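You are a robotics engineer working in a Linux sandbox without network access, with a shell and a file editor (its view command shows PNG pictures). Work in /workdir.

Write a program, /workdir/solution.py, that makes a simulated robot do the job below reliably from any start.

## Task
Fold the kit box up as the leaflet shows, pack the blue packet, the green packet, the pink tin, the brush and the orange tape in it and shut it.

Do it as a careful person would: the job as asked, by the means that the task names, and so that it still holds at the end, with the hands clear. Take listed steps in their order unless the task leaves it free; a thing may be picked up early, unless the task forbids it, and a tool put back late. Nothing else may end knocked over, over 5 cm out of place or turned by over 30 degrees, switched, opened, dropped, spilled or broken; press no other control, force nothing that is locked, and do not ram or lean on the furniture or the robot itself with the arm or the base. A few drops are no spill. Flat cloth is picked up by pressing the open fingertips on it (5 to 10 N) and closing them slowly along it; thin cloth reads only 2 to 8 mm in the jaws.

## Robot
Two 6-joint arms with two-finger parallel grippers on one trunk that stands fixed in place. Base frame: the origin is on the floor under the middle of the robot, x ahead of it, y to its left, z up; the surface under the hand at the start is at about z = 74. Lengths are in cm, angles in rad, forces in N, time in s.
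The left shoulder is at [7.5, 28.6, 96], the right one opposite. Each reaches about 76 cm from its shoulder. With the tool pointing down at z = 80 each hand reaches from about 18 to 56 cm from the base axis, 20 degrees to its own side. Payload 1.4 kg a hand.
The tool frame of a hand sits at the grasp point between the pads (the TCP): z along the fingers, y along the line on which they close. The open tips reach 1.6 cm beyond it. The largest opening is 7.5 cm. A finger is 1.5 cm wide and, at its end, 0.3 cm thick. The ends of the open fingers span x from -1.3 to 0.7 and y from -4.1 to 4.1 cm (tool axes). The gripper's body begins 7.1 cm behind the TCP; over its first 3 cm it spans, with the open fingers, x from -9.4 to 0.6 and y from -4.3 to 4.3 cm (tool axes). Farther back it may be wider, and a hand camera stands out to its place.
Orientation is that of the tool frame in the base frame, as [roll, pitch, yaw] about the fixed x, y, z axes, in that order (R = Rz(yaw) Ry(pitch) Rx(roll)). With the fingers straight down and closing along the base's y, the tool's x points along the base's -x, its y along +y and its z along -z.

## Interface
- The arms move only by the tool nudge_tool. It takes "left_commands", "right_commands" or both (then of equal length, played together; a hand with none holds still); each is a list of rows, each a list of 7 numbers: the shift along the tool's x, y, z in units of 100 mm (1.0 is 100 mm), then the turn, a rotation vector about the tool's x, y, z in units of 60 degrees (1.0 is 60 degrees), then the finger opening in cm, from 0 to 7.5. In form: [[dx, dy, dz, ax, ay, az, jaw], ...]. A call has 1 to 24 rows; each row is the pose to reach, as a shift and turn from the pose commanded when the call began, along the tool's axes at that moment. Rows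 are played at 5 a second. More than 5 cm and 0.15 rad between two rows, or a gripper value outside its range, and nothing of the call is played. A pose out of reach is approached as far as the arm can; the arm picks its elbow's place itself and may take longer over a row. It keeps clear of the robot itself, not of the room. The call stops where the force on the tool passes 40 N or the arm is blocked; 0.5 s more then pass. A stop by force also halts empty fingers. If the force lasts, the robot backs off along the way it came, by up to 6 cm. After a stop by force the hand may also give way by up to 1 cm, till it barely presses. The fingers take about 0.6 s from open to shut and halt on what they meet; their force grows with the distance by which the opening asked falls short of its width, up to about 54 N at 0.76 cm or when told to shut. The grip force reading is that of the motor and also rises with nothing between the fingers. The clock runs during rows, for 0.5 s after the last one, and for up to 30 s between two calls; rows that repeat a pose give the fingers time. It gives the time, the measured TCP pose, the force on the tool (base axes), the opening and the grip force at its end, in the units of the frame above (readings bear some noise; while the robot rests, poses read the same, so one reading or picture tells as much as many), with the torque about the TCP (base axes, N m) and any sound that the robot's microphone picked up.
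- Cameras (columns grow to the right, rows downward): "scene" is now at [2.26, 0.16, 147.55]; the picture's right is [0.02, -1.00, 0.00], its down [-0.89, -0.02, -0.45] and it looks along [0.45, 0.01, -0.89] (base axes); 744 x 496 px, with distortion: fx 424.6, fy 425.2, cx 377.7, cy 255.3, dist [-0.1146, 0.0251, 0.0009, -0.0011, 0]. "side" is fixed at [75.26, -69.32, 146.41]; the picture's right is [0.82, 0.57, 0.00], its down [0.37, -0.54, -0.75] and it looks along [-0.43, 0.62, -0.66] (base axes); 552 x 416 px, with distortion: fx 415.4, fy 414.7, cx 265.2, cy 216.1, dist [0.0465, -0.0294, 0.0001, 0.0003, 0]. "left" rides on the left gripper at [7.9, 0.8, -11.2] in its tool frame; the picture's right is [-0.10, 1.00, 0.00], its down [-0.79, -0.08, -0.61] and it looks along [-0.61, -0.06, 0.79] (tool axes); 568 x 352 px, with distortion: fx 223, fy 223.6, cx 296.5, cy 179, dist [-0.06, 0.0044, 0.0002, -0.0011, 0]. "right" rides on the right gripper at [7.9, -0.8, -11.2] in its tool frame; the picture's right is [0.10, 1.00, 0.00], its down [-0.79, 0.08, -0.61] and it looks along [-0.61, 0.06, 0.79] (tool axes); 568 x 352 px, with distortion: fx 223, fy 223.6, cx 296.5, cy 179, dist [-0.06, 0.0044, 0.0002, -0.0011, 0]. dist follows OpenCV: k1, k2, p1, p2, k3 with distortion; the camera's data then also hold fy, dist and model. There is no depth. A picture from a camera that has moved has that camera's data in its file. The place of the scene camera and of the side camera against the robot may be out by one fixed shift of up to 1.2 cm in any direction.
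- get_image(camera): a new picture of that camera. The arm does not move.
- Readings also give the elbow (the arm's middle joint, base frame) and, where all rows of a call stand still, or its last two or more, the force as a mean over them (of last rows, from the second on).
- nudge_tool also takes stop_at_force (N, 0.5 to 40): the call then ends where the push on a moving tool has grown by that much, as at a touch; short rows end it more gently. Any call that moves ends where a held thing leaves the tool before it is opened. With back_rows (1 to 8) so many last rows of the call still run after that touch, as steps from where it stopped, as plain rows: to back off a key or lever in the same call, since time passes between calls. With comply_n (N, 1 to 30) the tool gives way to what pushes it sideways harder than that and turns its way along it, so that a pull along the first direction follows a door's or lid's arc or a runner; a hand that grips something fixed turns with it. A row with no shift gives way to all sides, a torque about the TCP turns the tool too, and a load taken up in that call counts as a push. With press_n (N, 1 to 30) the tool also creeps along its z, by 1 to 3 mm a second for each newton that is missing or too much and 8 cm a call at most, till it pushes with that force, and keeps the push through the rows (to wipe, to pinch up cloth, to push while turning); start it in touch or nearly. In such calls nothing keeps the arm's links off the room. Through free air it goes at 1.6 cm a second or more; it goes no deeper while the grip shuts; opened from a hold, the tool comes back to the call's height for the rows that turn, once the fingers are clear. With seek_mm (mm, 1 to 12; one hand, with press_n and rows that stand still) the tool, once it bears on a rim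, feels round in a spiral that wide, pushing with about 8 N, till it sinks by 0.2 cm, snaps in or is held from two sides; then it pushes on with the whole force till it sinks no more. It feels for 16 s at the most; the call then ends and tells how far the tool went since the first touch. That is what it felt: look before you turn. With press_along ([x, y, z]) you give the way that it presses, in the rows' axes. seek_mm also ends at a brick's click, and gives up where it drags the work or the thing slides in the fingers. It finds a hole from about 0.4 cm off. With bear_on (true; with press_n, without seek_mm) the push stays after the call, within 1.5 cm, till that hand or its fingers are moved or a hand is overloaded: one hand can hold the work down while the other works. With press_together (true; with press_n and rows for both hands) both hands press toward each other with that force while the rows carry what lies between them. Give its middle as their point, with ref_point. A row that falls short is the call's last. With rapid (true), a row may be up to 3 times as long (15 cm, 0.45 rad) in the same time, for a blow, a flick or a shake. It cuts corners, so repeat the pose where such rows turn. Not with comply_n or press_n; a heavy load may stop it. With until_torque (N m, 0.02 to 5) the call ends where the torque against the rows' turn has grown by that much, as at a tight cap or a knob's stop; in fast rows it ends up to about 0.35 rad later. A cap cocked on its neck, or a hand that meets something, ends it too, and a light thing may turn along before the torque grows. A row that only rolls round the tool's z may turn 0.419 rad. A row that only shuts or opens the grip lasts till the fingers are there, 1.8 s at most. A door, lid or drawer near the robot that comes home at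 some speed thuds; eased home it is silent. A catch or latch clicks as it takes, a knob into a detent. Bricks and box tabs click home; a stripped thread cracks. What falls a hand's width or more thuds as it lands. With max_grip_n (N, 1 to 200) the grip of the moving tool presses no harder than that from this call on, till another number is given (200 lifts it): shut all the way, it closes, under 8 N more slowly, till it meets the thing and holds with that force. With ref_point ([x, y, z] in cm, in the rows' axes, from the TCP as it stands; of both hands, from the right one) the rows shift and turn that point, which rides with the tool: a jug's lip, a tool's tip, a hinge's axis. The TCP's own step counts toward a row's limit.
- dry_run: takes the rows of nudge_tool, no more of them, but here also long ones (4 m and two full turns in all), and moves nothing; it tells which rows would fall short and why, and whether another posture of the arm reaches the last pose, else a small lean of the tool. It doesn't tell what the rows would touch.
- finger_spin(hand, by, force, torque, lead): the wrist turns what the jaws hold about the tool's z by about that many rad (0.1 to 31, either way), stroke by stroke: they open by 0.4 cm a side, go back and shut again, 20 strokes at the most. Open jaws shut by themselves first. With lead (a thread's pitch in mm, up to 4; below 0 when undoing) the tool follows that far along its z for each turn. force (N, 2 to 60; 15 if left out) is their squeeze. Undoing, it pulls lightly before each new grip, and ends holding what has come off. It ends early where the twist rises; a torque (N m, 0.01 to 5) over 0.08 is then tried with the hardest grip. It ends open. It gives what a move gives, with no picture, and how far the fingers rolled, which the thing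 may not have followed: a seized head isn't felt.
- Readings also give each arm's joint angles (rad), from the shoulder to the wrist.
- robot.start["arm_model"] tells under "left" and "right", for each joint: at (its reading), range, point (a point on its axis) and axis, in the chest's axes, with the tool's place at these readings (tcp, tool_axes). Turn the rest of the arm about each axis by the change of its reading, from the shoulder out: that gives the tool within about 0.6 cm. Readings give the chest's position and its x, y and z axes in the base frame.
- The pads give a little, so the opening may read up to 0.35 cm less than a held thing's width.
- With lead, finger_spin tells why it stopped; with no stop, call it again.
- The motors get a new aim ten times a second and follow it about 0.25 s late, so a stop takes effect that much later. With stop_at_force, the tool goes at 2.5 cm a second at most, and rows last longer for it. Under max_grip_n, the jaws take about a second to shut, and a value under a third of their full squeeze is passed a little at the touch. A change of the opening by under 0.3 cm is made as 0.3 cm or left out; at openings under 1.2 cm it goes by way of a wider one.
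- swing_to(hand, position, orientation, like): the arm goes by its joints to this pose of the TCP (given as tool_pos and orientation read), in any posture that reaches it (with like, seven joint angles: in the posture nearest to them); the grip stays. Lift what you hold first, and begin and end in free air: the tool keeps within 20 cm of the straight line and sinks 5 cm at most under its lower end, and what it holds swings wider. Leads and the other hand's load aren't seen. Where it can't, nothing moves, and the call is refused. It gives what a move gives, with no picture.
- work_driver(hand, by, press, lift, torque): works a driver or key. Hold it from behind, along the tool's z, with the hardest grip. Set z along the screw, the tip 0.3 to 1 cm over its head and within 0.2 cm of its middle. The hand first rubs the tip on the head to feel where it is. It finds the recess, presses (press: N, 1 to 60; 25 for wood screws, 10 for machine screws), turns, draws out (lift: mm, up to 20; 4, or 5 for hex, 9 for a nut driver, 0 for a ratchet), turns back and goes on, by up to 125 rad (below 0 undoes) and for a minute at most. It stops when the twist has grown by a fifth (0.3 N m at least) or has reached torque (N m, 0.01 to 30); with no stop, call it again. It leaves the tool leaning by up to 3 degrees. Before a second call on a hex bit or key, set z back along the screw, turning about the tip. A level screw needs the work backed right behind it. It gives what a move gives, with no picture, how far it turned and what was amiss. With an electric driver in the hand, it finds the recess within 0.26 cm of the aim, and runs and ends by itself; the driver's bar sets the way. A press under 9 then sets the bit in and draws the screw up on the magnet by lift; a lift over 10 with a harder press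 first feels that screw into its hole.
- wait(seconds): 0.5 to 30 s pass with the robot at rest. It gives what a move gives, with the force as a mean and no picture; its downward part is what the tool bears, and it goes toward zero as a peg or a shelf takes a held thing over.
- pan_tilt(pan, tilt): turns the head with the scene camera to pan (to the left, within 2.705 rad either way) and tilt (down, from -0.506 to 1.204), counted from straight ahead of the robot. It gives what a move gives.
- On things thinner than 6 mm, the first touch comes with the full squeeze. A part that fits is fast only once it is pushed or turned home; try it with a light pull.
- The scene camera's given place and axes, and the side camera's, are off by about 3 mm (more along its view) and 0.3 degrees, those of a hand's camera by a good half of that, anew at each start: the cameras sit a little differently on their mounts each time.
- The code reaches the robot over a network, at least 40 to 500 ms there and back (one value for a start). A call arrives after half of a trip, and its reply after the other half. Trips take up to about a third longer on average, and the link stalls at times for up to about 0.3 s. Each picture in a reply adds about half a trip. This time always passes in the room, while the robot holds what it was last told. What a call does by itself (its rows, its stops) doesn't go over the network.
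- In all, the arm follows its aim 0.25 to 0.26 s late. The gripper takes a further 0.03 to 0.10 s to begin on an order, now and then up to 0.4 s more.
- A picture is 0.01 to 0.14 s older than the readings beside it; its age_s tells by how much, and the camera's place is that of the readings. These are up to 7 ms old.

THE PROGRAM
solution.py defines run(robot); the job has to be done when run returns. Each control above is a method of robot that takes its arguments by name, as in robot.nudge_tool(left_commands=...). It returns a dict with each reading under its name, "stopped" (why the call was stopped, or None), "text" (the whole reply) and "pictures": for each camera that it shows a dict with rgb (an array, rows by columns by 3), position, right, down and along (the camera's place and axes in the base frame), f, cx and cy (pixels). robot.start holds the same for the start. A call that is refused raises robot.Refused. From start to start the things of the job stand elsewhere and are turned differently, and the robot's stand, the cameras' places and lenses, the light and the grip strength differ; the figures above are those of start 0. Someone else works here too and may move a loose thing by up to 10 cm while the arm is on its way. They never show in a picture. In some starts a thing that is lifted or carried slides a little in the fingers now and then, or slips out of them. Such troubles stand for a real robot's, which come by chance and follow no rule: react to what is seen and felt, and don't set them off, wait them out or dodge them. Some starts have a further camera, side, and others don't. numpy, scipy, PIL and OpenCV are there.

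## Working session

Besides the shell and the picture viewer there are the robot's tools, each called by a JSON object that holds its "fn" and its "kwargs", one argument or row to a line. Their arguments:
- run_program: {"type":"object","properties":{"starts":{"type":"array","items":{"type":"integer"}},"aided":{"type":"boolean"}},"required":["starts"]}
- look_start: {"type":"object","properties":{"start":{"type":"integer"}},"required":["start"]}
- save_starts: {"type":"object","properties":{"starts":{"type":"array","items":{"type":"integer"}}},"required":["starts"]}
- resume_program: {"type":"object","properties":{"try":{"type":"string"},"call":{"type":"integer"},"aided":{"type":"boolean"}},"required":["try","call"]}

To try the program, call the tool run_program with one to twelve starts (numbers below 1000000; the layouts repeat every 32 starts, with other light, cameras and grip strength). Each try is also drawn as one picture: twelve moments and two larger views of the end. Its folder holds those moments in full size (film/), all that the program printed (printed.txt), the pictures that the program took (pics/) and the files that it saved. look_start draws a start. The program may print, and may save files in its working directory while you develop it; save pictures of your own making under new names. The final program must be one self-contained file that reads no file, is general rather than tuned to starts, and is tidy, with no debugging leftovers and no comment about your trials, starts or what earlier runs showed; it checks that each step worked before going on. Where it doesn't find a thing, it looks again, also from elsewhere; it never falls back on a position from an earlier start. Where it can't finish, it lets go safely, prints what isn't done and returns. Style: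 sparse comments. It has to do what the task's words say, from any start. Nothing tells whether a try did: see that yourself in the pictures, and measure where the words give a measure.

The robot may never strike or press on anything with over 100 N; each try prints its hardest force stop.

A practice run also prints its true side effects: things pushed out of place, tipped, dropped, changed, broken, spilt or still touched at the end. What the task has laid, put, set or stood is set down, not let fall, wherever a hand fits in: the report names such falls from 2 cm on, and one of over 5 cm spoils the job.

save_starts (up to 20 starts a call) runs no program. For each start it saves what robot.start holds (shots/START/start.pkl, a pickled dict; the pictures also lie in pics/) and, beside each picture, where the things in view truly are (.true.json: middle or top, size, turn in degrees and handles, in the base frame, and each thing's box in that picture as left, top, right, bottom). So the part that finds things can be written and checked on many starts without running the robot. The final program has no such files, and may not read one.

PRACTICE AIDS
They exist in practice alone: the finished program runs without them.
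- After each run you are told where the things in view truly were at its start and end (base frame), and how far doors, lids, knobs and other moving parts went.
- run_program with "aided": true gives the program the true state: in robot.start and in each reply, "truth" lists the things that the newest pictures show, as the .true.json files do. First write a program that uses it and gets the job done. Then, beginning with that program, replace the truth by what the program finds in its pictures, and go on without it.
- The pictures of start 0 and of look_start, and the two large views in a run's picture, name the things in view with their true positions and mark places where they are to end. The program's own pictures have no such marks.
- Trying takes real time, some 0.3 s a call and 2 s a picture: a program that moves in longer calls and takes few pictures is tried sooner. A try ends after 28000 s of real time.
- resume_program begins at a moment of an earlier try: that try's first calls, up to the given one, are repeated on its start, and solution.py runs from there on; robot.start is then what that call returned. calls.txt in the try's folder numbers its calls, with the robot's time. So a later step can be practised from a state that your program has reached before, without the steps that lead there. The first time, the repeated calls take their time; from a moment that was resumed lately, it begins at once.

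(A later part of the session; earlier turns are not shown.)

```bash
cd /workdir; cat src/i_pack.py src/j_shut.py src/x_main.py src/x_aid.py
```

```text
# ---------------------------------------------------------------- packing

SLOTS = {'blue packet': (-5, 3.9), 'green packet': (5.25, 3.9), 'pink tin': (3.6, -3), 'brush': (.25, 3.9), 'orange tape': (-3.6, -3)}


def across(name, yaw, rock, roll):
    """Tool orientations that close across an item, and the fingertips' offsets from the middle of its foot."""
    turn, rock, roll = grid(np.arange(0, 360, 15 if ITEMS[name][0] == ITEMS[name][1] else 180), rock, roll)
    R = spin(EZ, yaw + turn * DEG) @ spin(EY, rock * DEG) @ spin(EX, roll * DEG) @ frame(-EZ, EX)
    low = .3 + .65 * abs(R[:, 2, 0]) + ITEMS[name][1] / 2 * abs(R[:, 2, 1])
    return R, along(low, EZ) + .6 * R[:, :, 2] * vec(1, 1, 0), rock, roll


def pick_stroke(name, pose, rock):
    R, offset, rock, roll = across(name, pose[2], [rock], (-10, 0, 10))
    tip, jaw = vec(*pose[:2], TABLE) + offset, min(7.5, ITEMS[name][1] + 2.6)
    above = tip + along(8.5 - offset[:, 2], EZ) - 3 * R[:, :, 2] * vec(1, 1, 0)
    keys = [key(above, R, jaw), key(tip + 2.5 * EZ, R, jaw), key(tip + along(1.3 * abs(R[:, 2, 1]), EZ), R, jaw), key(tip, R, ITEMS[name][1])]
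    return Stroke(keys + [key(above, R, ITEMS[name][1])], abs(roll) / 6 + abs(rock - 8) / 25)


def place_stroke(name, held, hand=0):
    R, offset, rock, roll = across(name, np.pi / 2, held + vec(-10, 0, 10), [0])
    tip, jaw = vec(*SLOTS[name], CARD) + offset, ITEMS[name][1] + .9
    above = tip + along(8.5 - offset[:, 2], EZ)
    keys = [key(above, R, jaw), key(tip + 2.5 * EZ, R, jaw), key(tip, R, jaw, -1.5 * EZ), key(above, R, jaw)]
    return Stroke(keys, abs(rock - held) / 8, hand)


def drag_stroke(start, ends, cost):
    """The shut fingers press on an item and draw it along."""
    tools = leanings(60, 15, 8)
    i, j = (a.astype(int) for a in grid(range(len(tools)), range(len(ends))))
    R, pull = tools[i], unit(ends[j] - start)
    offset = along(1.8 + .65 * abs(R[:, 2, 0]), EZ)
    start, end, force = start + offset, ends[j] + offset, 2 * pull - 4.5 * EZ
    keys = [key(start + 6 * EZ - 4 * R[:, :, 2] * vec(1, 1, 0), R), key(start + .8 * EZ, R), key(start, R, 0, -4.5 * EZ), key(end, R, 0, force)]
    return Stroke(keys + [key(end, R), key(end + 6 * EZ, R)], cost[j] + 2 * (1 + R[:, 2, 2]))


class Packer(Folder):
    """Puts the items into the open box."""

    def footprint(self, name):
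        return self.box.local(self.room.top(name, self.room.items[name]))

    def packed(self, name):
        if name not in self.contents():
            return False
        u, v = self.footprint(name).T[:2]
        return abs(u).max() < 8.9 and -6.4 < v.min() and v.max() < 8.7

    def spot_with_hand(self, names):
        self.room.items.update({name: pose for name, pose in self.room.spot(self.views[1], self.box, self.random).items() if name in names})

    def seek(self, name):
        """Look for an item with the head, and then with the hands."""
        self.room.items.pop(name, None)
        self.review()
        for x, y in zip(*grid((36, 52), (38, -38, 10, -10))):
            if name in self.room.items:
                return
            arm = self.arms['left' if y > 0 else 'right']
            self.viewpoint(arm, vec(x, y, TABLE + 20))
            self.glance(arm.name, 3)
            self.spot_with_hand(set(ITEMS) - set(self.room.items))
        if name not in self.room.items:
            raise Trouble(f'the {name} is not found')

    def sight(self, plan, name):
        """Go above an item and look at it from there; gives how far it is from where it was."""
        self.begin(plan)
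        was = self.room.items.pop(name)
        self.look(plan.hand)
        self.spot_with_hand([name])
        if name not in self.room.items:
            self.room.items[name] = was
            raise Trouble(f'the {name} is not under the hand')
        pose = self.room.items[name]
        pose[2] = was[2] + wrap(pose[2] - was[2], np.pi) * (ITEMS[name][0] > ITEMS[name][1])
        return norm((pose - was) * vec(1, 1, 6))

    def drag(self, name):
        """Draw an item to where it is easy to take, or to its place if it lies in the box."""
        start = vec(*self.room.items[name][:2], TABLE)
        if name in self.contents():
            ends, cost = self.box.world(vec(*SLOTS[name], 0))[None], np.zeros(1)
        else:
            way, far = grid(np.arange(16) * np.pi / 8, (5, 9, 14, 19))
            ends = start + along(far * np.cos(way), EX) + along(far * np.sin(way), EY)
            things = np.vstack([self.box.world(self.box.rims()), self.room.loose([name])])[:, :2]
            gaps = norm(np.linspace(start, ends, 5)[1:, :, None, :2] - things).min(-1) - ITEMS[name][0] / 2
            reach = np.hypot(ends[:, 0] - 6, abs(ends[:, 1]) - 30)
            cost = (np.exp(1 - gaps / 1.5).clip(0, 9).sum(0) + np.exp((reach - 48) / 7) + np.exp((28 - reach) / 3) + far / 20
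                    + 99 * (self.room.rim_gap(ends) < 6))
            ends, cost = ends[np.argsort(cost)[:5]], np.sort(cost)[:5]
        plan = self.choose(drag_stroke(start, ends, cost), self.obstacles([name]))
        if plan.margin < -.6:
            raise Trouble(f'the {name} is out of reach')
        if self.sight(plan, name) < 4:
            shift = vec(*self.room.items[name][:2], TABLE) - start
            self.move(plan.arm, [key(tip + shift, *rest) for tip, *rest in plan.keys], step=1.5)
            self.seek(name)
        self.log('drag', plan, name, self.room.items[name])

    def carry(self, name, pick, rock):
        arm, width = pick.arm, ITEMS[name][1]
        keys = pick_stroke(name, self.room.items[name], rock).keys(pick.index)
        self.move(arm, keys[:3], step=1.5)
        held = self.grip(arm, 0, 18, hold=5)
        del self.room.items[name]
        if abs(held - width) > .9:
            raise Trouble(f'missed the {name}')
        self.room.handled.add(name)
        self.move(arm, [key(*k[:2]) for k in keys[3:]], step=1.5)
        place = self.plan(place_stroke(name, rock), others=self.arms[OTHER[arm.name]].balls(), hands=[arm.name])
        self.park(self.arms[OTHER[arm.name]], place.balls())
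        self.travel(arm, key(*place.keys[0][:2]), 4., .1)
        self.glance(arm.name)
        keys = self.again(place, place_stroke(name, rock))
        self.move(arm, [key(tip, R, 0, force) for tip, R, jaw, force, moment in keys[:3]], step=1.2)
        self.log('carry', pick, name, rock, place.margin, held, arm.width, self.box.local(arm.pose()[0]))
        if abs(arm.width - width) > .9:
            raise Trouble(f'lost the {name}')
        self.grip(arm, keys[3][2], hold=4)
        self.move(arm, keys[3:], step=1.5)
        self.room.items[name] = vec(*self.box.world(vec(*SLOTS[name], 0))[:2], self.box.pose[2] + np.pi / 2)
        self.look(arm.name)
        self.spot_with_hand([name])

    def pack(self, name):
        def step():
            if name not in self.room.items or self.failures:
                self.seek(name)
            if self.packed(name):
                return
            options = []
            for hand, rock in [(hand, rock) for hand in HANDS for rock in (-12, 0, 12, 24, 34)]:
                pick = self.choose(pick_stroke(name, self.room.items[name], rock), self.obstacles([name]), hands=[hand])
                if pick.margin > -.2:
                    place = self.choose(place_stroke(name, rock).moved(*placement(self.box.pose)), self.obstacles([name]), hands=[hand])
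                    options.append((pick.score + min(place.score, 30 - place.margin), place.margin, pick, rock))
            if not options:
                return self.drag(name)
            score, margin, pick, rock = min(options, key=lambda option: option[0])
            if margin < -.3:
                pose = self.box.pose
                self.suit(place_stroke(name, rock, pick.arm.side * np.sign(np.cos(pose[2]))))
                if self.box.pose is not pose:
                    return
            if self.sight(pick, name) < 2:
                self.carry(name, pick, rock)
            self.log('packed', None, name, self.box.local(vec(*self.room.items[name][:2], 0))[:2])
        self.persist('packing the ' + name, lambda: self.packed(name), step, 9)

    def pack_all(self):
        for name in list(ITEMS) * 2:
            self.pack(name)

# ---------------------------------------------------------------- shutting

class Job(Packer):
    """Raises the lid and shuts it, its flap tucked in behind the front wall."""

    def slope(self):
        return self.box.angle['back'] + self.box.angle['lid']

    def lift_lid(self, clasp, hand):
        plan = self.plan(lift_stroke(self.box), family('back'), clasp.arm.balls(), [hand])
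        plan, keys = self.bring(plan, lambda: lift_stroke(self.box))
        self.move(plan.arm, keys[:2])
        if self.grip(plan.arm, 0, 10, hold=4) < .08:
            raise Trouble('missed the wing')
        self.move(plan.arm, keys[2:8])
        self.move(plan.arm, keys[8:], max_grip_n=200)
        self.expect('back', self.box.angle['back'] + 9, 9)
        self.expect('lid', self.box.angle['lid'] + 4, 6)
        self.look(hand)
        self.log('lifted', plan)

    def raise_lid(self):
        lid, wall, ajar = family('back'), family('front') + EARS[2:], Box(self.box.pose)
        ajar.angle.update(back=max(15., self.box.angle['back']), lid=self.box.angle['lid'])
        self.suit(lift_stroke(self.box), push_stroke(ajar), clasp_stroke(ajar))
        push, clasp = self.partners(lambda: push_stroke(ajar), lid, lambda: clasp_stroke(ajar), wall, True)
        clasp, holding = self.approach(lambda: clasp_stroke(self.box), wall, clasp, push.balls()[:1], [clasp.hand])
        self.move(clasp.arm, holding[:2])
        if self.grip(clasp.arm, 0) < .08:
            raise Trouble('missed the front wall')
        self.move(clasp.arm, holding[2:4])
        for attempt in range(3):
            if lid_end(self.box)[2] < 3.5:
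                self.lift_lid(clasp, push.hand)
        if lid_end(self.box)[2] < 3:
            raise Trouble('the lid lies flat')
        push, keys = self.bring(self.plan(push_stroke(self.box), lid, clasp.balls(), [push.hand], True), lambda: push_stroke(self.box))
        holding = self.again(clasp, clasp_stroke(self.box))
        self.move(push.arm, keys[:3])
        self.move(push.arm, keys[3:9])
        self.move(clasp.arm, holding[2:3])
        self.move(clasp.arm, [key(holding[2][0] + .6 * placement(self.box.pose)[0][:, 1], holding[2][1], 2.1), holding[8]], step=1.)
        self.move(push.arm, keys[9:10])
        self.move(clasp.arm, holding[10:])
        self.move(push.arm, keys[10:11])
        self.room.items = {}
        self.expect('back', 89, 2)
        self.expect('lid', 57, 6)
        self.look(clasp.hand)
        self.log('over', push)
        if self.slope() < 130:
            raise Trouble('the lid has fallen back')
        self.cap(clasp.arm, push.arm, keys[11:])

    def cap(self, arm, other, away=()):
        start, flap, v = self.slope() - 88, self.box.angle['flap'], placement(self.box.pose)[0][:, 1]

        def make():
            return cap_stroke(start, flap)

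        there = other.balls()
        cap = self.choose(make().moved(*placement(self.box.pose)), None, [there] * 3 + [there + 99] * 9, [arm.name], True)
        self.last = cap
        self.travel(arm, cap.keys[0])
        self.move(arm, cap.keys[1:3], step=1.)
        if away:
            self.move(other, away)
        prop = self.plan(prop_stroke(), NAMES, cap.balls(), [other.name])
        self.travel(other, prop.keys[0])
        self.expect('lid', max(start + 2, 64), 3)
        self.glance(other.name)
        self.log('took', cap)
        propping = self.again(prop, prop_stroke())
        self.move(other, propping[:4], step=1.)
        self.box.pose[:2] += (self.box.local(other.pose()[0])[1] - 9.7) * v[:2]
        keys, bias = self.again(cap, make()), np.zeros(3)
        for i in range(3, 8):
            bias = self.settle(arm, keys[i], bias, vec(3, 3, 1))
            self.log('cap', prop, i, bias, self.box.local(arm.pose()[0])[1:], self.box.local(keys[i][0])[1:])
        self.move(arm, keys[8:11], step=1.)
        self.move(arm, keys[11:])
        self.move(other, propping[4:])
        self.expect('back', 87, 2)
        self.expect('lid', 88, 10)
        self.expect('flap', 80, 20)
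        self.look(arm.name)
        self.log('shut', None)

    def shut(self):
        def step():
            if self.box.angle['back'] < 25:
                for name in EARS[:2]:
                    self.fold_ear(name, 77)
            self.release()
            self.doubt.update(dict.fromkeys(WINGS + EARS, FIXED))
            if self.slope() < 130:
                return self.raise_lid()
            cap = cap_stroke(self.slope() - 88, self.box.angle['flap'])
            self.suit(cap, prop_stroke())
            plan = self.plan(cap)
            self.park(self.arms[OTHER[plan.hand]], plan.balls())
            self.cap(plan.arm, self.arms[OTHER[plan.hand]])
        self.persist('shutting the lid', lambda: self.slope() > 174, step, 4, ['back', 'lid', 'flap'])


class Trial(Dev, Job):
    pass


def run(robot):
    job, at = resumed(Trial, robot)
    def cal():
        job.find_blank(); job.calibrate(); r = job.room
        job.log('cal', None, vec(r.near, r.far, r.right, r.left), r.leaflet / vec(1, 1, DEG), {n[:5]: round(float(norm(p[:2] - job.robot.T[n]['centre'][:2])), 1) if n in job.robot.T else 0 for n, p in r.items.items()})
    steps = [('cal', cal)] + job.fold_up() + [('pack', job.pack_all), ('shut', job.shut)]
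    first = [n for n, f in steps].index(at) + 1 if at else 0
    for n, f in steps[first:]:
        try: f()
        except Exception:
            import traceback; print(traceback.format_exc()[-900:]); return
        job.checkpoint(n)
    job.stand_back(); print('cpu %.0f' % time.process_time())
import pickle, os, glob, time
np.set_printoptions(precision=1, suppress=True, linewidth=200)
import builtins
def print(*a):
    with open('log.txt', 'a') as f: builtins.print(*a, file=f)
TRUE = {'front': 'front wall', 'top': 'wall top', 'inner': 'inner wall', 'back': 'back wall', 'lid': 'lid', 'flap': 'lid flap'}
for _t, _w in (('+', 'right'), ('-', 'left')):
    TRUE.update({'side' + _t: _w + ' side', 'front ear' + _t: _w + ' front ear', 'back ear' + _t: _w + ' back ear', 'wing' + _t: _w + ' lid wing'})
SHORT = {n: ''.join(w[0] for w in n.split())+(n[-1] if n[-1] in '+-' else n[1:3]) for n in TRUE}


SEEN = {}


class Spy:
    def __init__(s, robot):
        s.r, s.start, s.Refused, s.n, s.T, s.clock, s.fresh = robot, robot.start, robot.Refused, 0, {}, robot.start['clock'], {}
        s.take(robot.start)

    def take(s, r):
        s.clock = r.get('clock', s.clock)
        s.P = (getattr(s, 'P', None) if 'P' in s.__dict__ else [])[-3:] + [(c, {**{k: v for k, v in p.items() if k != 'rgb'}, 'n': s.n}) for c, p in (r.get('pictures') or {}).items()]
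        for t in r.get('truth', []): s.T[t['name']] = t; s.fresh[t['name']] = s.n

    def __getattr__(s, name):
        def call(**k):
            r = getattr(s.r, name)(**k); s.n += 1; s.take(r)
            if name == 'nudge_tool':
                s.reply = r
                odd = [l for l in r['text'].split('\n') if not l.startswith(('left_', 'right_', 'chest', 'head', 'clock', 'truth', 'stops so far')) and 'joints allow' not in l and l]
                if odd: print('   ', s.n, ' / '.join(odd)[:400])
            return r
        return call

    def pics(s, n): return dict(s.P[-n:])

    def angles(s):
        A = {n: s.T['kit box ' + w]['now'] for n, w in TRUE.items() if 'kit box ' + w in s.T}
        if 'lid' in A and 'centre' in s.T['kit box lid'] and s.fresh['kit box lid'] >= s.fresh.get('kit box back wall', -1) and s.T['kit box lid']['centre'][2] > 75:
            p = Box(s.pose()).local(vec(*s.T['kit box lid']['centre'])); l = A['lid'] * DEG
            A['back'] = (np.arctan2(p[2] - .15, p[1] - 9.15) - np.arctan2(8.68 * np.sin(l), 5.05 + 8.68 * np.cos(l))) / DEG
        return A

    def pose(s):
        b = s.T['kit box']; return vec(*b['centre'][:2], b['yaw'] * DEG)


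class Dev:
    def log(self, what, plan, *more):
        T, E = self.robot.angles(), dict(self.box.angle)
        if not T: T = E
        for X in (T, E):
            if 'top' in X and 'inner' in X: X['inner'] += X['top']
        new = [n for n, a in T.items() if n in E and (abs(a - SEEN.get(n, (0, 0))[0]) > 2.5 or abs(E[n] - SEEN.get(n, (0, 0))[1]) > 4)]
        A = ' '.join('%s %.0f%s%.0f' % (SHORT[n], E[n], '/' if self.robot.n - self.robot.fresh.get('kit box ' + TRUE[n], 0) < 4 else '~', T[n]) for n in new)
        SEEN.update({n: (T[n], E[n]) for n in new})
        p = self.box.pose / vec(1, 1, DEG); e = p - self.robot.pose() / vec(1, 1, DEG) if 'kit box' in self.robot.T else 0 * p; e[2] = wrap(e[2], 360)
        print('%d %.0fs' % (self.robot.n, self.robot.clock), what, plan and '%s m%.1f' % (plan.hand[0], plan.margin), *[round(float(m), 2) if isinstance(m, float) else m for m in more],
              '|', p.round(), e if abs(e / (1, 1, 4)).max() > .3 else '', 'sh%.2f' % self.share if self.share < .8 else '', A)

    def play(self, arm, aims, jaws, hold=1, **options):
        try:
            return super().play(arm, aims, jaws, hold, **options)
        finally:
            r = self.robot.reply; F = np.array(r[arm.name + '_contact_force'])
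            if norm(F) > 15 or norm(arm.force[:3]) > 10:
                with open('forces.txt', 'a') as f: builtins.print(self.robot.n, arm.name[0], 'plan', arm.force[:3], 'read', F, 'felt', arm.felt(), 'q', arm.q, 'tip', arm.pose()[0], 'z', arm.pose()[1][:, 2], 'w %.1f' % arm.width, r['stopped'] or '', file=f)

    def glance(self, hand=None, shift=1.5, learn=False):
        D = dict(arms={h: dict(a.__dict__) for h, a in self.arms.items()}, prior=(self.box.pose.copy(), dict(self.box.angle)), doubt=dict(self.doubt), shift=shift, learn=learn,
                 error=self.error, spread=self.spread, room={k: v for k, v in self.room.__dict__.items() if k not in ('bare', 'maps')})
        ok = super().glance(hand, shift, learn)
        D.update(pics=self.robot.pics(len(self.views)), T=dict(self.robot.T), fresh=dict(self.robot.fresh), fit=(self.box.pose.copy(), dict(self.box.angle), self.share, ok), items=dict(self.room.items))
        if not ok: print('   not seen', self.robot.n, '%.2f' % self.share)
        pickle.dump(D, open('look%04d.pkl' % self.robot.n, 'wb'))
        return ok

    def checkpoint(self, label):
        state = {k: v for k, v in self.__dict__.items() if k not in ('robot', 'arms', 'box', 'room', 'last', 'failures', 'views', 'cramped')}
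        D = dict(state=state, arms={h: a.__dict__ for h, a in self.arms.items()}, box=self.box.__dict__, room={k: v for k, v in self.room.__dict__.items() if k != 'maps'}, T=self.robot.T, n=self.robot.n, label=label,
                 start={k: v for k, v in self.robot.start.items() if k != 'pictures'})
        self.note(self.robot.wait(seconds=.5)); D['n'] = self.robot.n; D['clock'] = self.robot.clock; D['tip'] = self.arms['left'].q.copy()
        if not os.environ.get('MOCK'): pickle.dump(D, open('/workdir/ck/%s_%s.pkl' % (os.path.basename(os.getcwd()), label), 'wb'))
        print('checkpoint', label, 'call', self.robot.n)


def resumed(Job, robot):
    spy = Spy(robot)
    if robot.start['clock'] < 1: return Job(spy), None
    for f in sorted(glob.glob('/workdir/ck/*.pkl'))[::-1]:
        D = pickle.load(open(f, 'rb'))
        if abs(D['clock'] - robot.start['clock']) < .06 and abs(np.array(robot.start['left_joint angles'])[JOINTS] - D['tip']).max() < .01:
            spy.start = D['start']; job = Job(spy); job.__dict__.update(D['state']); job.box = Box(vec(0, 0, 0)); job.box.__dict__.update(D['box']); job.room.__dict__.update(D['room'])
            for h in HANDS: job.arms[h].__dict__.update(D['arms'][h])
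            spy.T = {**D['T'], **spy.T}; spy.fresh = dict.fromkeys(spy.T, 0); spy.n = D['n']; print('resumed', f)
            return job, D['label']
    raise RuntimeError('no checkpoint %s' % robot.start['clock'])





def at_look(Job, robot, run, n, pressed=(), tucked=False):
    spy = Spy(robot); C = pickle.load(open('/workdir/ck/%s_cal.pkl' % run, 'rb')); D = pickle.load(open('/workdir/runs/%s/look%04d.pkl' % (run, n), 'rb'))
    spy.start = C['start']; job = Job(spy); job.__dict__.update(C['state']); job.room.__dict__.update(C['room']); job.room.__dict__.update(D['room']); job.room.items = dict(D['items'])
    job.box = Box(D['fit'][0]); job.box.angle = dict(D['fit'][1]); job.doubt = {k: min(v, 4.) for k, v in D['doubt'].items()}; job.pressed, job.tucked = set(pressed), tucked
    for h in HANDS: job.arms[h].__dict__.update(D['arms'][h])
    spy.T = {**D['T'], **spy.T}; spy.fresh = dict.fromkeys(spy.T, 0); spy.n = n
    return job
```

```bash
cd /workdir; cat src/f_eyes.py src/d_box.py
```

```text
# ---------------------------------------------------------------- watching the box

MOUNT = np.r_[[.13] * 3, [.17 * DEG] * 3]
UNKNOWN = np.r_[[DEG] * 6, [.6] * 3, [.3 * DEG] * 3, [2 * DEG] * 6, MOUNT, [2 * DEG] * 6, MOUNT]
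UNSTEADY = np.r_[vec(.1, .1, .1, .3, .3, .3) * DEG, MOUNT / 6]
GROUPS = [['side+'], ['side-'], ['front', 'top', 'inner'], ['back', 'lid'], ['wing+'], ['wing-'], ['flap']] + [[n] for n in NAMES if 'ear' in n]
FIXED = .1                                               # the doubt, in degrees, about a crease that cannot move


def least(name):
    return -50 if 'ear' in name else -10 if name in ('back', 'lid') else -2


class Eyes(Rig):
    """Keeps the box's pose and angles, and the errors of the cameras and joints, fitted to the pictures."""

    def __init__(self, robot):
        super().__init__(robot)
        self.tally = {camera: np.zeros((160, 160)) for camera in CAMERAS}
        self.error, self.spread = np.zeros(36), np.diag(UNKNOWN ** 2)
        self.doubt, self.pressed, self.tucked = dict.fromkeys(PANELS, FIXED), set(), False

    def view(self, camera, reply=None):
        picture = (reply or self.robot.get_image(camera=camera))['pictures'][camera]
        return View(camera, picture, self.arms, self.tally[camera], self.error.reshape(3, 12)[CAMERAS.index(camera)])

    def expect(self, name, angle, doubt=15.):
        self.box.angle[name], self.doubt[name] = angle, doubt

    def probes(self, view):
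        """Points that should look like card (1) or not (-1), on the panels whose angles are sure."""
        sure = ~KIN[[self.doubt[name] > (3 if name in ('back', 'lid') else 8) for name in NAMES]].any(0)
        outline = Outline(view, self.box.pose, self.box.angles(), np.flatnonzero(sure[OWNER])[::2])
        point, normal, free = outline.point[0], outline.normal[0], outline.free[0]
        points = [point[~free][::2]] + [point[free] + k * normal[free] for k in (-.3, -1.2, .3, 1.2)]
        return np.vstack(points), np.repeat((.6, 1, 1, -1, -1), [len(p) for p in points])

    def locate(self, views, shift):
        """Search for the box's pose within about so many cm; gives how well the best one fits."""
        probes = [(view, self.box.local(points), signs) for view in views for points, signs in [self.probes(view)]]
        spread, old = shift * vec(1, 1, .04), self.box.pose

        def score(poses):
            return sum(view.likeness(placed(points, poses), 0) @ signs for view, points, signs in probes) - dot(*[(poses - old) / spread] * 2)

        crowd = old + spread * self.random.normal(size=(int(150 * shift), 3))
        self.box.pose, best = search(score, np.vstack([old, crowd]), spread * .8 / shift ** .5, self.random)
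        return best

    def align(self, view):
        """A first guess of the errors of a hand that is not calibrated yet."""
        (points, signs), own = self.probes(view), np.repeat(CAMERAS, 12) == view.camera
        root = np.linalg.cholesky(self.spread[own][:, own])

        def score(draws):
            twist = draws @ (view.twists @ root).T
            return view.likeness((points - view.C - twist[:, None, :3]) @ rotv(twist[:, 3:]) + view.C, 0) @ signs - dot(draws, draws) / 2

        return own * np.tile(root @ search(score, self.random.normal(size=(600, 12)), .5, self.random, 8)[0], 3)

    def scan(self, views, group, expected):
        """Try other angles for a group of creases; gives how far that changed them."""
        index, doubt = [NAMES.index(name) for name in group], np.array([self.doubt[name] for name in group])
        old, chosen = self.box.angles(), np.flatnonzero(KIN[index[0]][OWNER])[::2]
        low, high = least(group[0]), 112

        def score(values):
            angles = np.repeat(old, len(values), 0)
            angles[:, index] = values
            far = dot(*[(values - expected[index]) / np.maximum(doubt, 4)] * 2)
            return (sum(Outline(view, self.box.pose, angles, chosen).support(2 if view.arm else 1) for view in views)
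                    - 4 * np.log(1 + far / 2) - 99 * ((values < low) | (values > high)).any(1))

        if len(group) == 1:
            crowd, rounds = np.arange(low, high, 3.)[:, None], 1
        else:
            draws = self.random.normal(size=(300 if doubt.max() > 5 else 60, len(group)))
            draws[::2] *= 2.5
            crowd, rounds = np.clip(expected[index] + np.maximum(doubt, 3) * draws, low, high), 3
        best = search(score, np.vstack([old[0, index], crowd]), 3., self.random, rounds)[0]
        self.box.angle.update(zip(group, best))
        return abs(best - old[0, index]).max()

    def refine(self, views, angles, guess):
        """Fit everything to the edges; also gives the share of the box's contour that is seen where it should be."""
        n, noise = len(NAMES), np.zeros(12 * len(views))
        x, mean = np.r_[self.box.pose, guess, self.box.angles()[0], noise], np.r_[self.box.pose, self.error, angles, noise]
        doubt = np.maximum(list(self.doubt.values()), np.minimum(abs(self.box.angles()[0] - angles), 10))
        known = np.diag(np.r_[.7, .7, .03, UNKNOWN, doubt, np.tile(UNSTEADY, len(views))] ** -2.)
        known[3:39, 3:39] = np.linalg.inv(self.spread)
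        for reach in (5, 4, 3, 2):
            angles, rows = x[None, 39:39 + n], []
            R, t = (a[0] for a in stacked_frames(x[:3], angles))
            axes, creases = turned(R, [p.axis for p in PANELS.values()]), turned(R, [p.crease for p in PANELS.values()]) + t
            for k, view in enumerate(views):
                lasting, passing = 3 + 12 * CAMERAS.index(view.camera) + np.arange(12), 39 + n + 12 * k + np.arange(12)
                view.place(x[lasting] + x[passing])
                outline = Outline(view, x[:3], angles)
                (offset, clarity), point, normal = outline.offsets(reach + 2 * bool(view.arm)), outline.point[0], outline.normal[0]
                J, contour = np.zeros((len(point), len(x))), outline.free[0] & ~HINGED
                J[:, :3] = np.c_[normal[:, :2], cross(point - vec(*x[:2], 0), normal)[:, 2]]
                J[:, lasting] = J[:, passing] = -np.c_[normal, cross(point - view.C, normal)] @ view.twists
                J[:, 40:39 + n] = (dot(cross(axes, point[:, None] - creases), normal[:, None]) * KIN.T[OWNER])[:, 1:] * DEG
                sigma = np.hypot(outline.scale[0], np.where(contour, .06, .13))
                rows.append((J / sigma[:, None], offset / sigma, clarity, contour))
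            J, offset, clarity, contour = (np.concatenate(a) for a in zip(*rows))
            step = np.zeros(len(x))
            for width in np.maximum(reach / vec(1.5, 2.5, 3.5), 1.2):
                weight = .4 * np.clip(clarity, 0, 1.5) * (clarity > .15) / (1 + ((offset - J @ step) / width) ** 2) ** 2
                total = known + J.T @ (J * weight[:, None])
                step = np.linalg.solve(total, J.T @ (weight * offset) - known @ (x - mean))
            x = x + step
        seen = contour & (abs(clarity) > .3)
        return x, np.linalg.inv(total), ((clarity > .3) & (abs(offset - J @ step) < 2))[seen].sum() / (seen.sum() + 5)

    def fit(self, views, shift, learn=False):
        """Update the box, and if wanted the errors, from pictures; gives whether they agree with the result."""
        pose, angles, guess = self.box.pose, self.box.angles()[0], self.error
        self.locate(views[:1] if learn else views, shift)
        for view in views[1:] if learn else ():
            guess = guess + self.align(view)
        free = [name for name in NAMES if self.doubt[name] > FIXED]
        for again in range(3):
            groups = [[name for name in group if name in free] for group in GROUPS]
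            change = max([self.scan(views, group, angles) for group in groups if group], default=0)
            if again and change < 7:
                break
            x, spread, self.share = self.refine(views, angles, guess)
            self.box.pose = x[:3]
            self.box.angle.update({name: x[39 + NAMES.index(name)] for name in free})
        if self.share < .6:
            self.box.pose, self.box.angle = pose, dict(zip(NAMES, angles))
            return False
        for name in free:
            i = 39 + NAMES.index(name)
            self.expect(name, np.clip(x[i], least(name), 115), spread[i, i] ** .5 + FIXED)
        if learn:
            self.error, self.spread = x[3:39], spread[3:39, 3:39]
            for arm, error in zip(self.arms.values(), self.error.reshape(3, 12)[1:, :6]):
                arm.way, arm.offset = arm.way + error - arm.offset, error
        return True

    def glance(self, hand=None, shift=1.5, learn=False):
        """Look with the head and a hand; gives whether the box was made out."""
        self.doubt = {name: np.hypot(doubt, 1.5 * (doubt > FIXED)) for name, doubt in self.doubt.items()}
        self.views = [self.view(camera) for camera in ('scene', hand) if camera]
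        if not (self.fit(self.views, shift, learn) or self.fit(self.views, 7, learn)):
            return False
        self.room.items.update(self.room.spot(self.views[0], self.box, self.random))
        return True

    def look(self, hand=None, shift=1.5):
        if not self.glance(hand, shift):
            raise Trouble('the box is not seen where it should be')

    def viewpoint(self, arm, target, tilt=.3, roll=0.):
        """Take a hand to about the target, its camera looking outward from there."""
        shoulder = vec(6, 30 * arm.side, target[2])
        out, (back, up, share) = unit(target - shoulder), grid((0, 3, 6, 10, 15), (0, 3, 7), (1, .5))
        R = rotv(cross(out, EZ) * tilt) @ spin(EZ, roll * share * arm.side) @ frame(-EZ, -out)
        stroke = Stroke([key(target - along(back, out) + along(up, EZ), R, 3.)], (back + up) / 4 - share)
        self.begin(self.choose(stroke, self.obstacles(), hands=[arm.name]))

    def stand_back(self):
        for arm in sorted(self.arms.values(), key=lambda arm: -arm.planned()[0][2]):
            self.park(arm)

    def review(self):
        """Look from wherever it takes to make out the box again."""
        self.stand_back()
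        if self.glance(shift=6):
            return
        self.doubt = {name: 20. if doubt > FIXED else doubt for name, doubt in self.doubt.items()}
        for arm in self.arms.values():
            self.viewpoint(arm, vec(self.box.pose[0] - 6, self.box.pose[1] + 10 * arm.side, TABLE + 18))
            if self.glance(arm.name, 4):
                return

    def find_blank(self):
        self.room.survey(self.view('scene', self.robot.start), self.random)
        self.stand_back()
        for pan, tilt in ((0, 1.07), (0, .9), (.3, 1.07), (-.3, 1.07)):
            self.robot.pan_tilt(pan=pan, tilt=tilt)
            view, guesses = self.view('scene'), []
            for x, y, yaw in zip(*grid([43], (-12, 12), (0, np.pi))):
                self.box = Box((x, y, yaw))
                guesses.append((self.locate([view], 9), tuple(self.box.pose)))
            self.box = Box(max(guesses)[1])
            if self.room.survey(view, self.random) and self.glance(learn=True):
                return
        raise Trouble('the blank and the leaflet are not found')

    def calibrate(self):
        """Both hands look at the flat blank from several sides, which shows the errors of their joints."""
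        for arm in self.arms.values():
            good = 0
            for x, y, z, tilt, roll in ((-4, 16, 16, .2, 0), (-6, 13, 12, .3, 1.1), (6, 14, 14, .6, -.9), (-8, 18, 10, 0, -.5),
                                        (-10, -3, 12, .3, .6), (-2, 3, 11, .5, -.4), (-8, 8, 18, .1, .3), (0, 10, 15, .3, -.2)):
                if good < 6:
                    self.viewpoint(arm, self.box.world(8 * EY) + vec(x, y * arm.side, z), tilt, roll)
                    good += self.glance(arm.name, learn=True)
            if good < 3:
                raise Trouble(f'the {arm.name} camera does not make out the blank')

# ---------------------------------------------------------------- the box

# Box frame: u across, v from the front wall toward the lid, z up from the table.
CARD = .3


def sprung(angle):
    """Where a crease comes to rest after it was folded so far."""
    return .6 * (angle - 20)


def both_sides(half):
    return half + [(-u, v) for u, v in half[::-1]]


def panel_table():
    """name: parent, middle of the crease, outward direction, outline; all as the blank lies flat."""
    table = {
        'base': (None, (0, 0), (0, 1), both_sides([(10.15, -9.15), (10.15, 9.15)])),
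        'front': ('base', (0, -9.15), (0, -1), both_sides([(10.2, -14.2), (10.2, -9.15)])),
        'top': ('front', (0, -14.2), (0, -1), both_sides([(9.85, -14.9), (9.85, -14.2)])),
        'inner': ('top', (0, -14.9), (0, -1), both_sides([(9.55, -19.82), (9.85, -14.9)])),
        'back': ('base', (0, 9.15), (0, 1), both_sides([(10.2, 9.15), (10.2, 14.2)])),
        'lid': ('back', (0, 14.2), (0, 1), both_sides([(9.7, 14.2), (9.7, 31.55)])),
        'flap': ('lid', (0, 31.55), (0, 1), both_sides([(9.4, 31.55), (8.15, 35.92)]))}
    ear = [(10.5, 8.8), (15.05, 8.8), (15.05, 12.8), (13.9, 14.7), (10.5, 14.7)]
    wing = [(9.7, 15.), (11.6, 16.05), (13.1, 18.), (14.05, 19.6), (14.05, 29.5), (9.7, 31.05)]
    for s, tag in ((1, '+'), (-1, '-')):
        def mirrored(points, t=1):
            return [(s * u, t * v) for u, v in points][::s * t]
        table['side' + tag] = 'base', (10.15 * s, 0), (s, 0), mirrored([(10.15, -8.8), (15.2, -8.8), (15.2, 8.8), (10.15, 8.8)])
        table['front ear' + tag] = 'side' + tag, (12.8 * s, -8.8), (0, -1), mirrored(ear, -1)
        table['back ear' + tag] = 'side' + tag, (12.8 * s, 8.8), (0, 1), mirrored(ear)
        table['wing' + tag] = 'lid', (9.7 * s, 24.5), (s, 0), mirrored(wing)
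    return table


class Panel:
    def __init__(self, parent, crease, out, outline):
        self.parent, self.crease, self.out = parent, vec(*crease, CARD / 2), vec(*out, 0)
        self.axis = cross(self.out, EZ)
        self.corners = np.array([(u, v, CARD / 2) for u, v in outline])
        self.length = ((self.corners - self.crease) @ self.out).max()
        self.rim = np.vstack([np.linspace(a, b, int(norm(b - a) / 1.2) + 1, endpoint=False)
                              for a, b in zip(self.corners, np.roll(self.corners, -1, 0))])


PANELS = {name: Panel(*row) for name, row in panel_table().items()}


def panel_frames(angle):
    """For each panel the motion (R, t) that takes it from lying flat to its place in the box frame."""
    frames = {'base': (np.eye(3), np.zeros(3))}
    for name, panel in PANELS.items():
        if panel.parent:
            Q, (R, t) = rotv(along(angle[name] * DEG, panel.axis)), frames[panel.parent]
            frames[name] = R @ Q, t + turned(R, panel.crease - Q @ panel.crease)
    return frames


def placement(pose):
    return rotv(EZ * pose[2]), vec(pose[0], pose[1], TABLE)


def family(name):
    return [name] + [n for child, panel in PANELS.items() if panel.parent == name for n in family(child)]


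class Box:
    def __init__(self, pose):
        self.pose = np.array(pose, float)
        self.angle = dict.fromkeys(PANELS, 0.)

    def angles(self):
        return np.array([list(self.angle.values())])

    def rims(self, skip=(), **angles):
        """Points on the panels' outlines, in the box frame."""
        frames = panel_frames({**self.angle, **angles})
        return np.vstack([PANELS[n].rim[:0 if n in skip else None] @ R.T + t for n, (R, t) in frames.items()])

    def raised(self, skip=(), **angles):
        points = self.rims(skip, **angles)
        return points[points[:, 2] > 1.2]

    def world(self, points, pose=None):
        R, t = placement(self.pose if pose is None else pose)
        return points @ R.T + t

    def local(self, points):
        R, t = placement(self.pose)
        return (points - t) @ R
```

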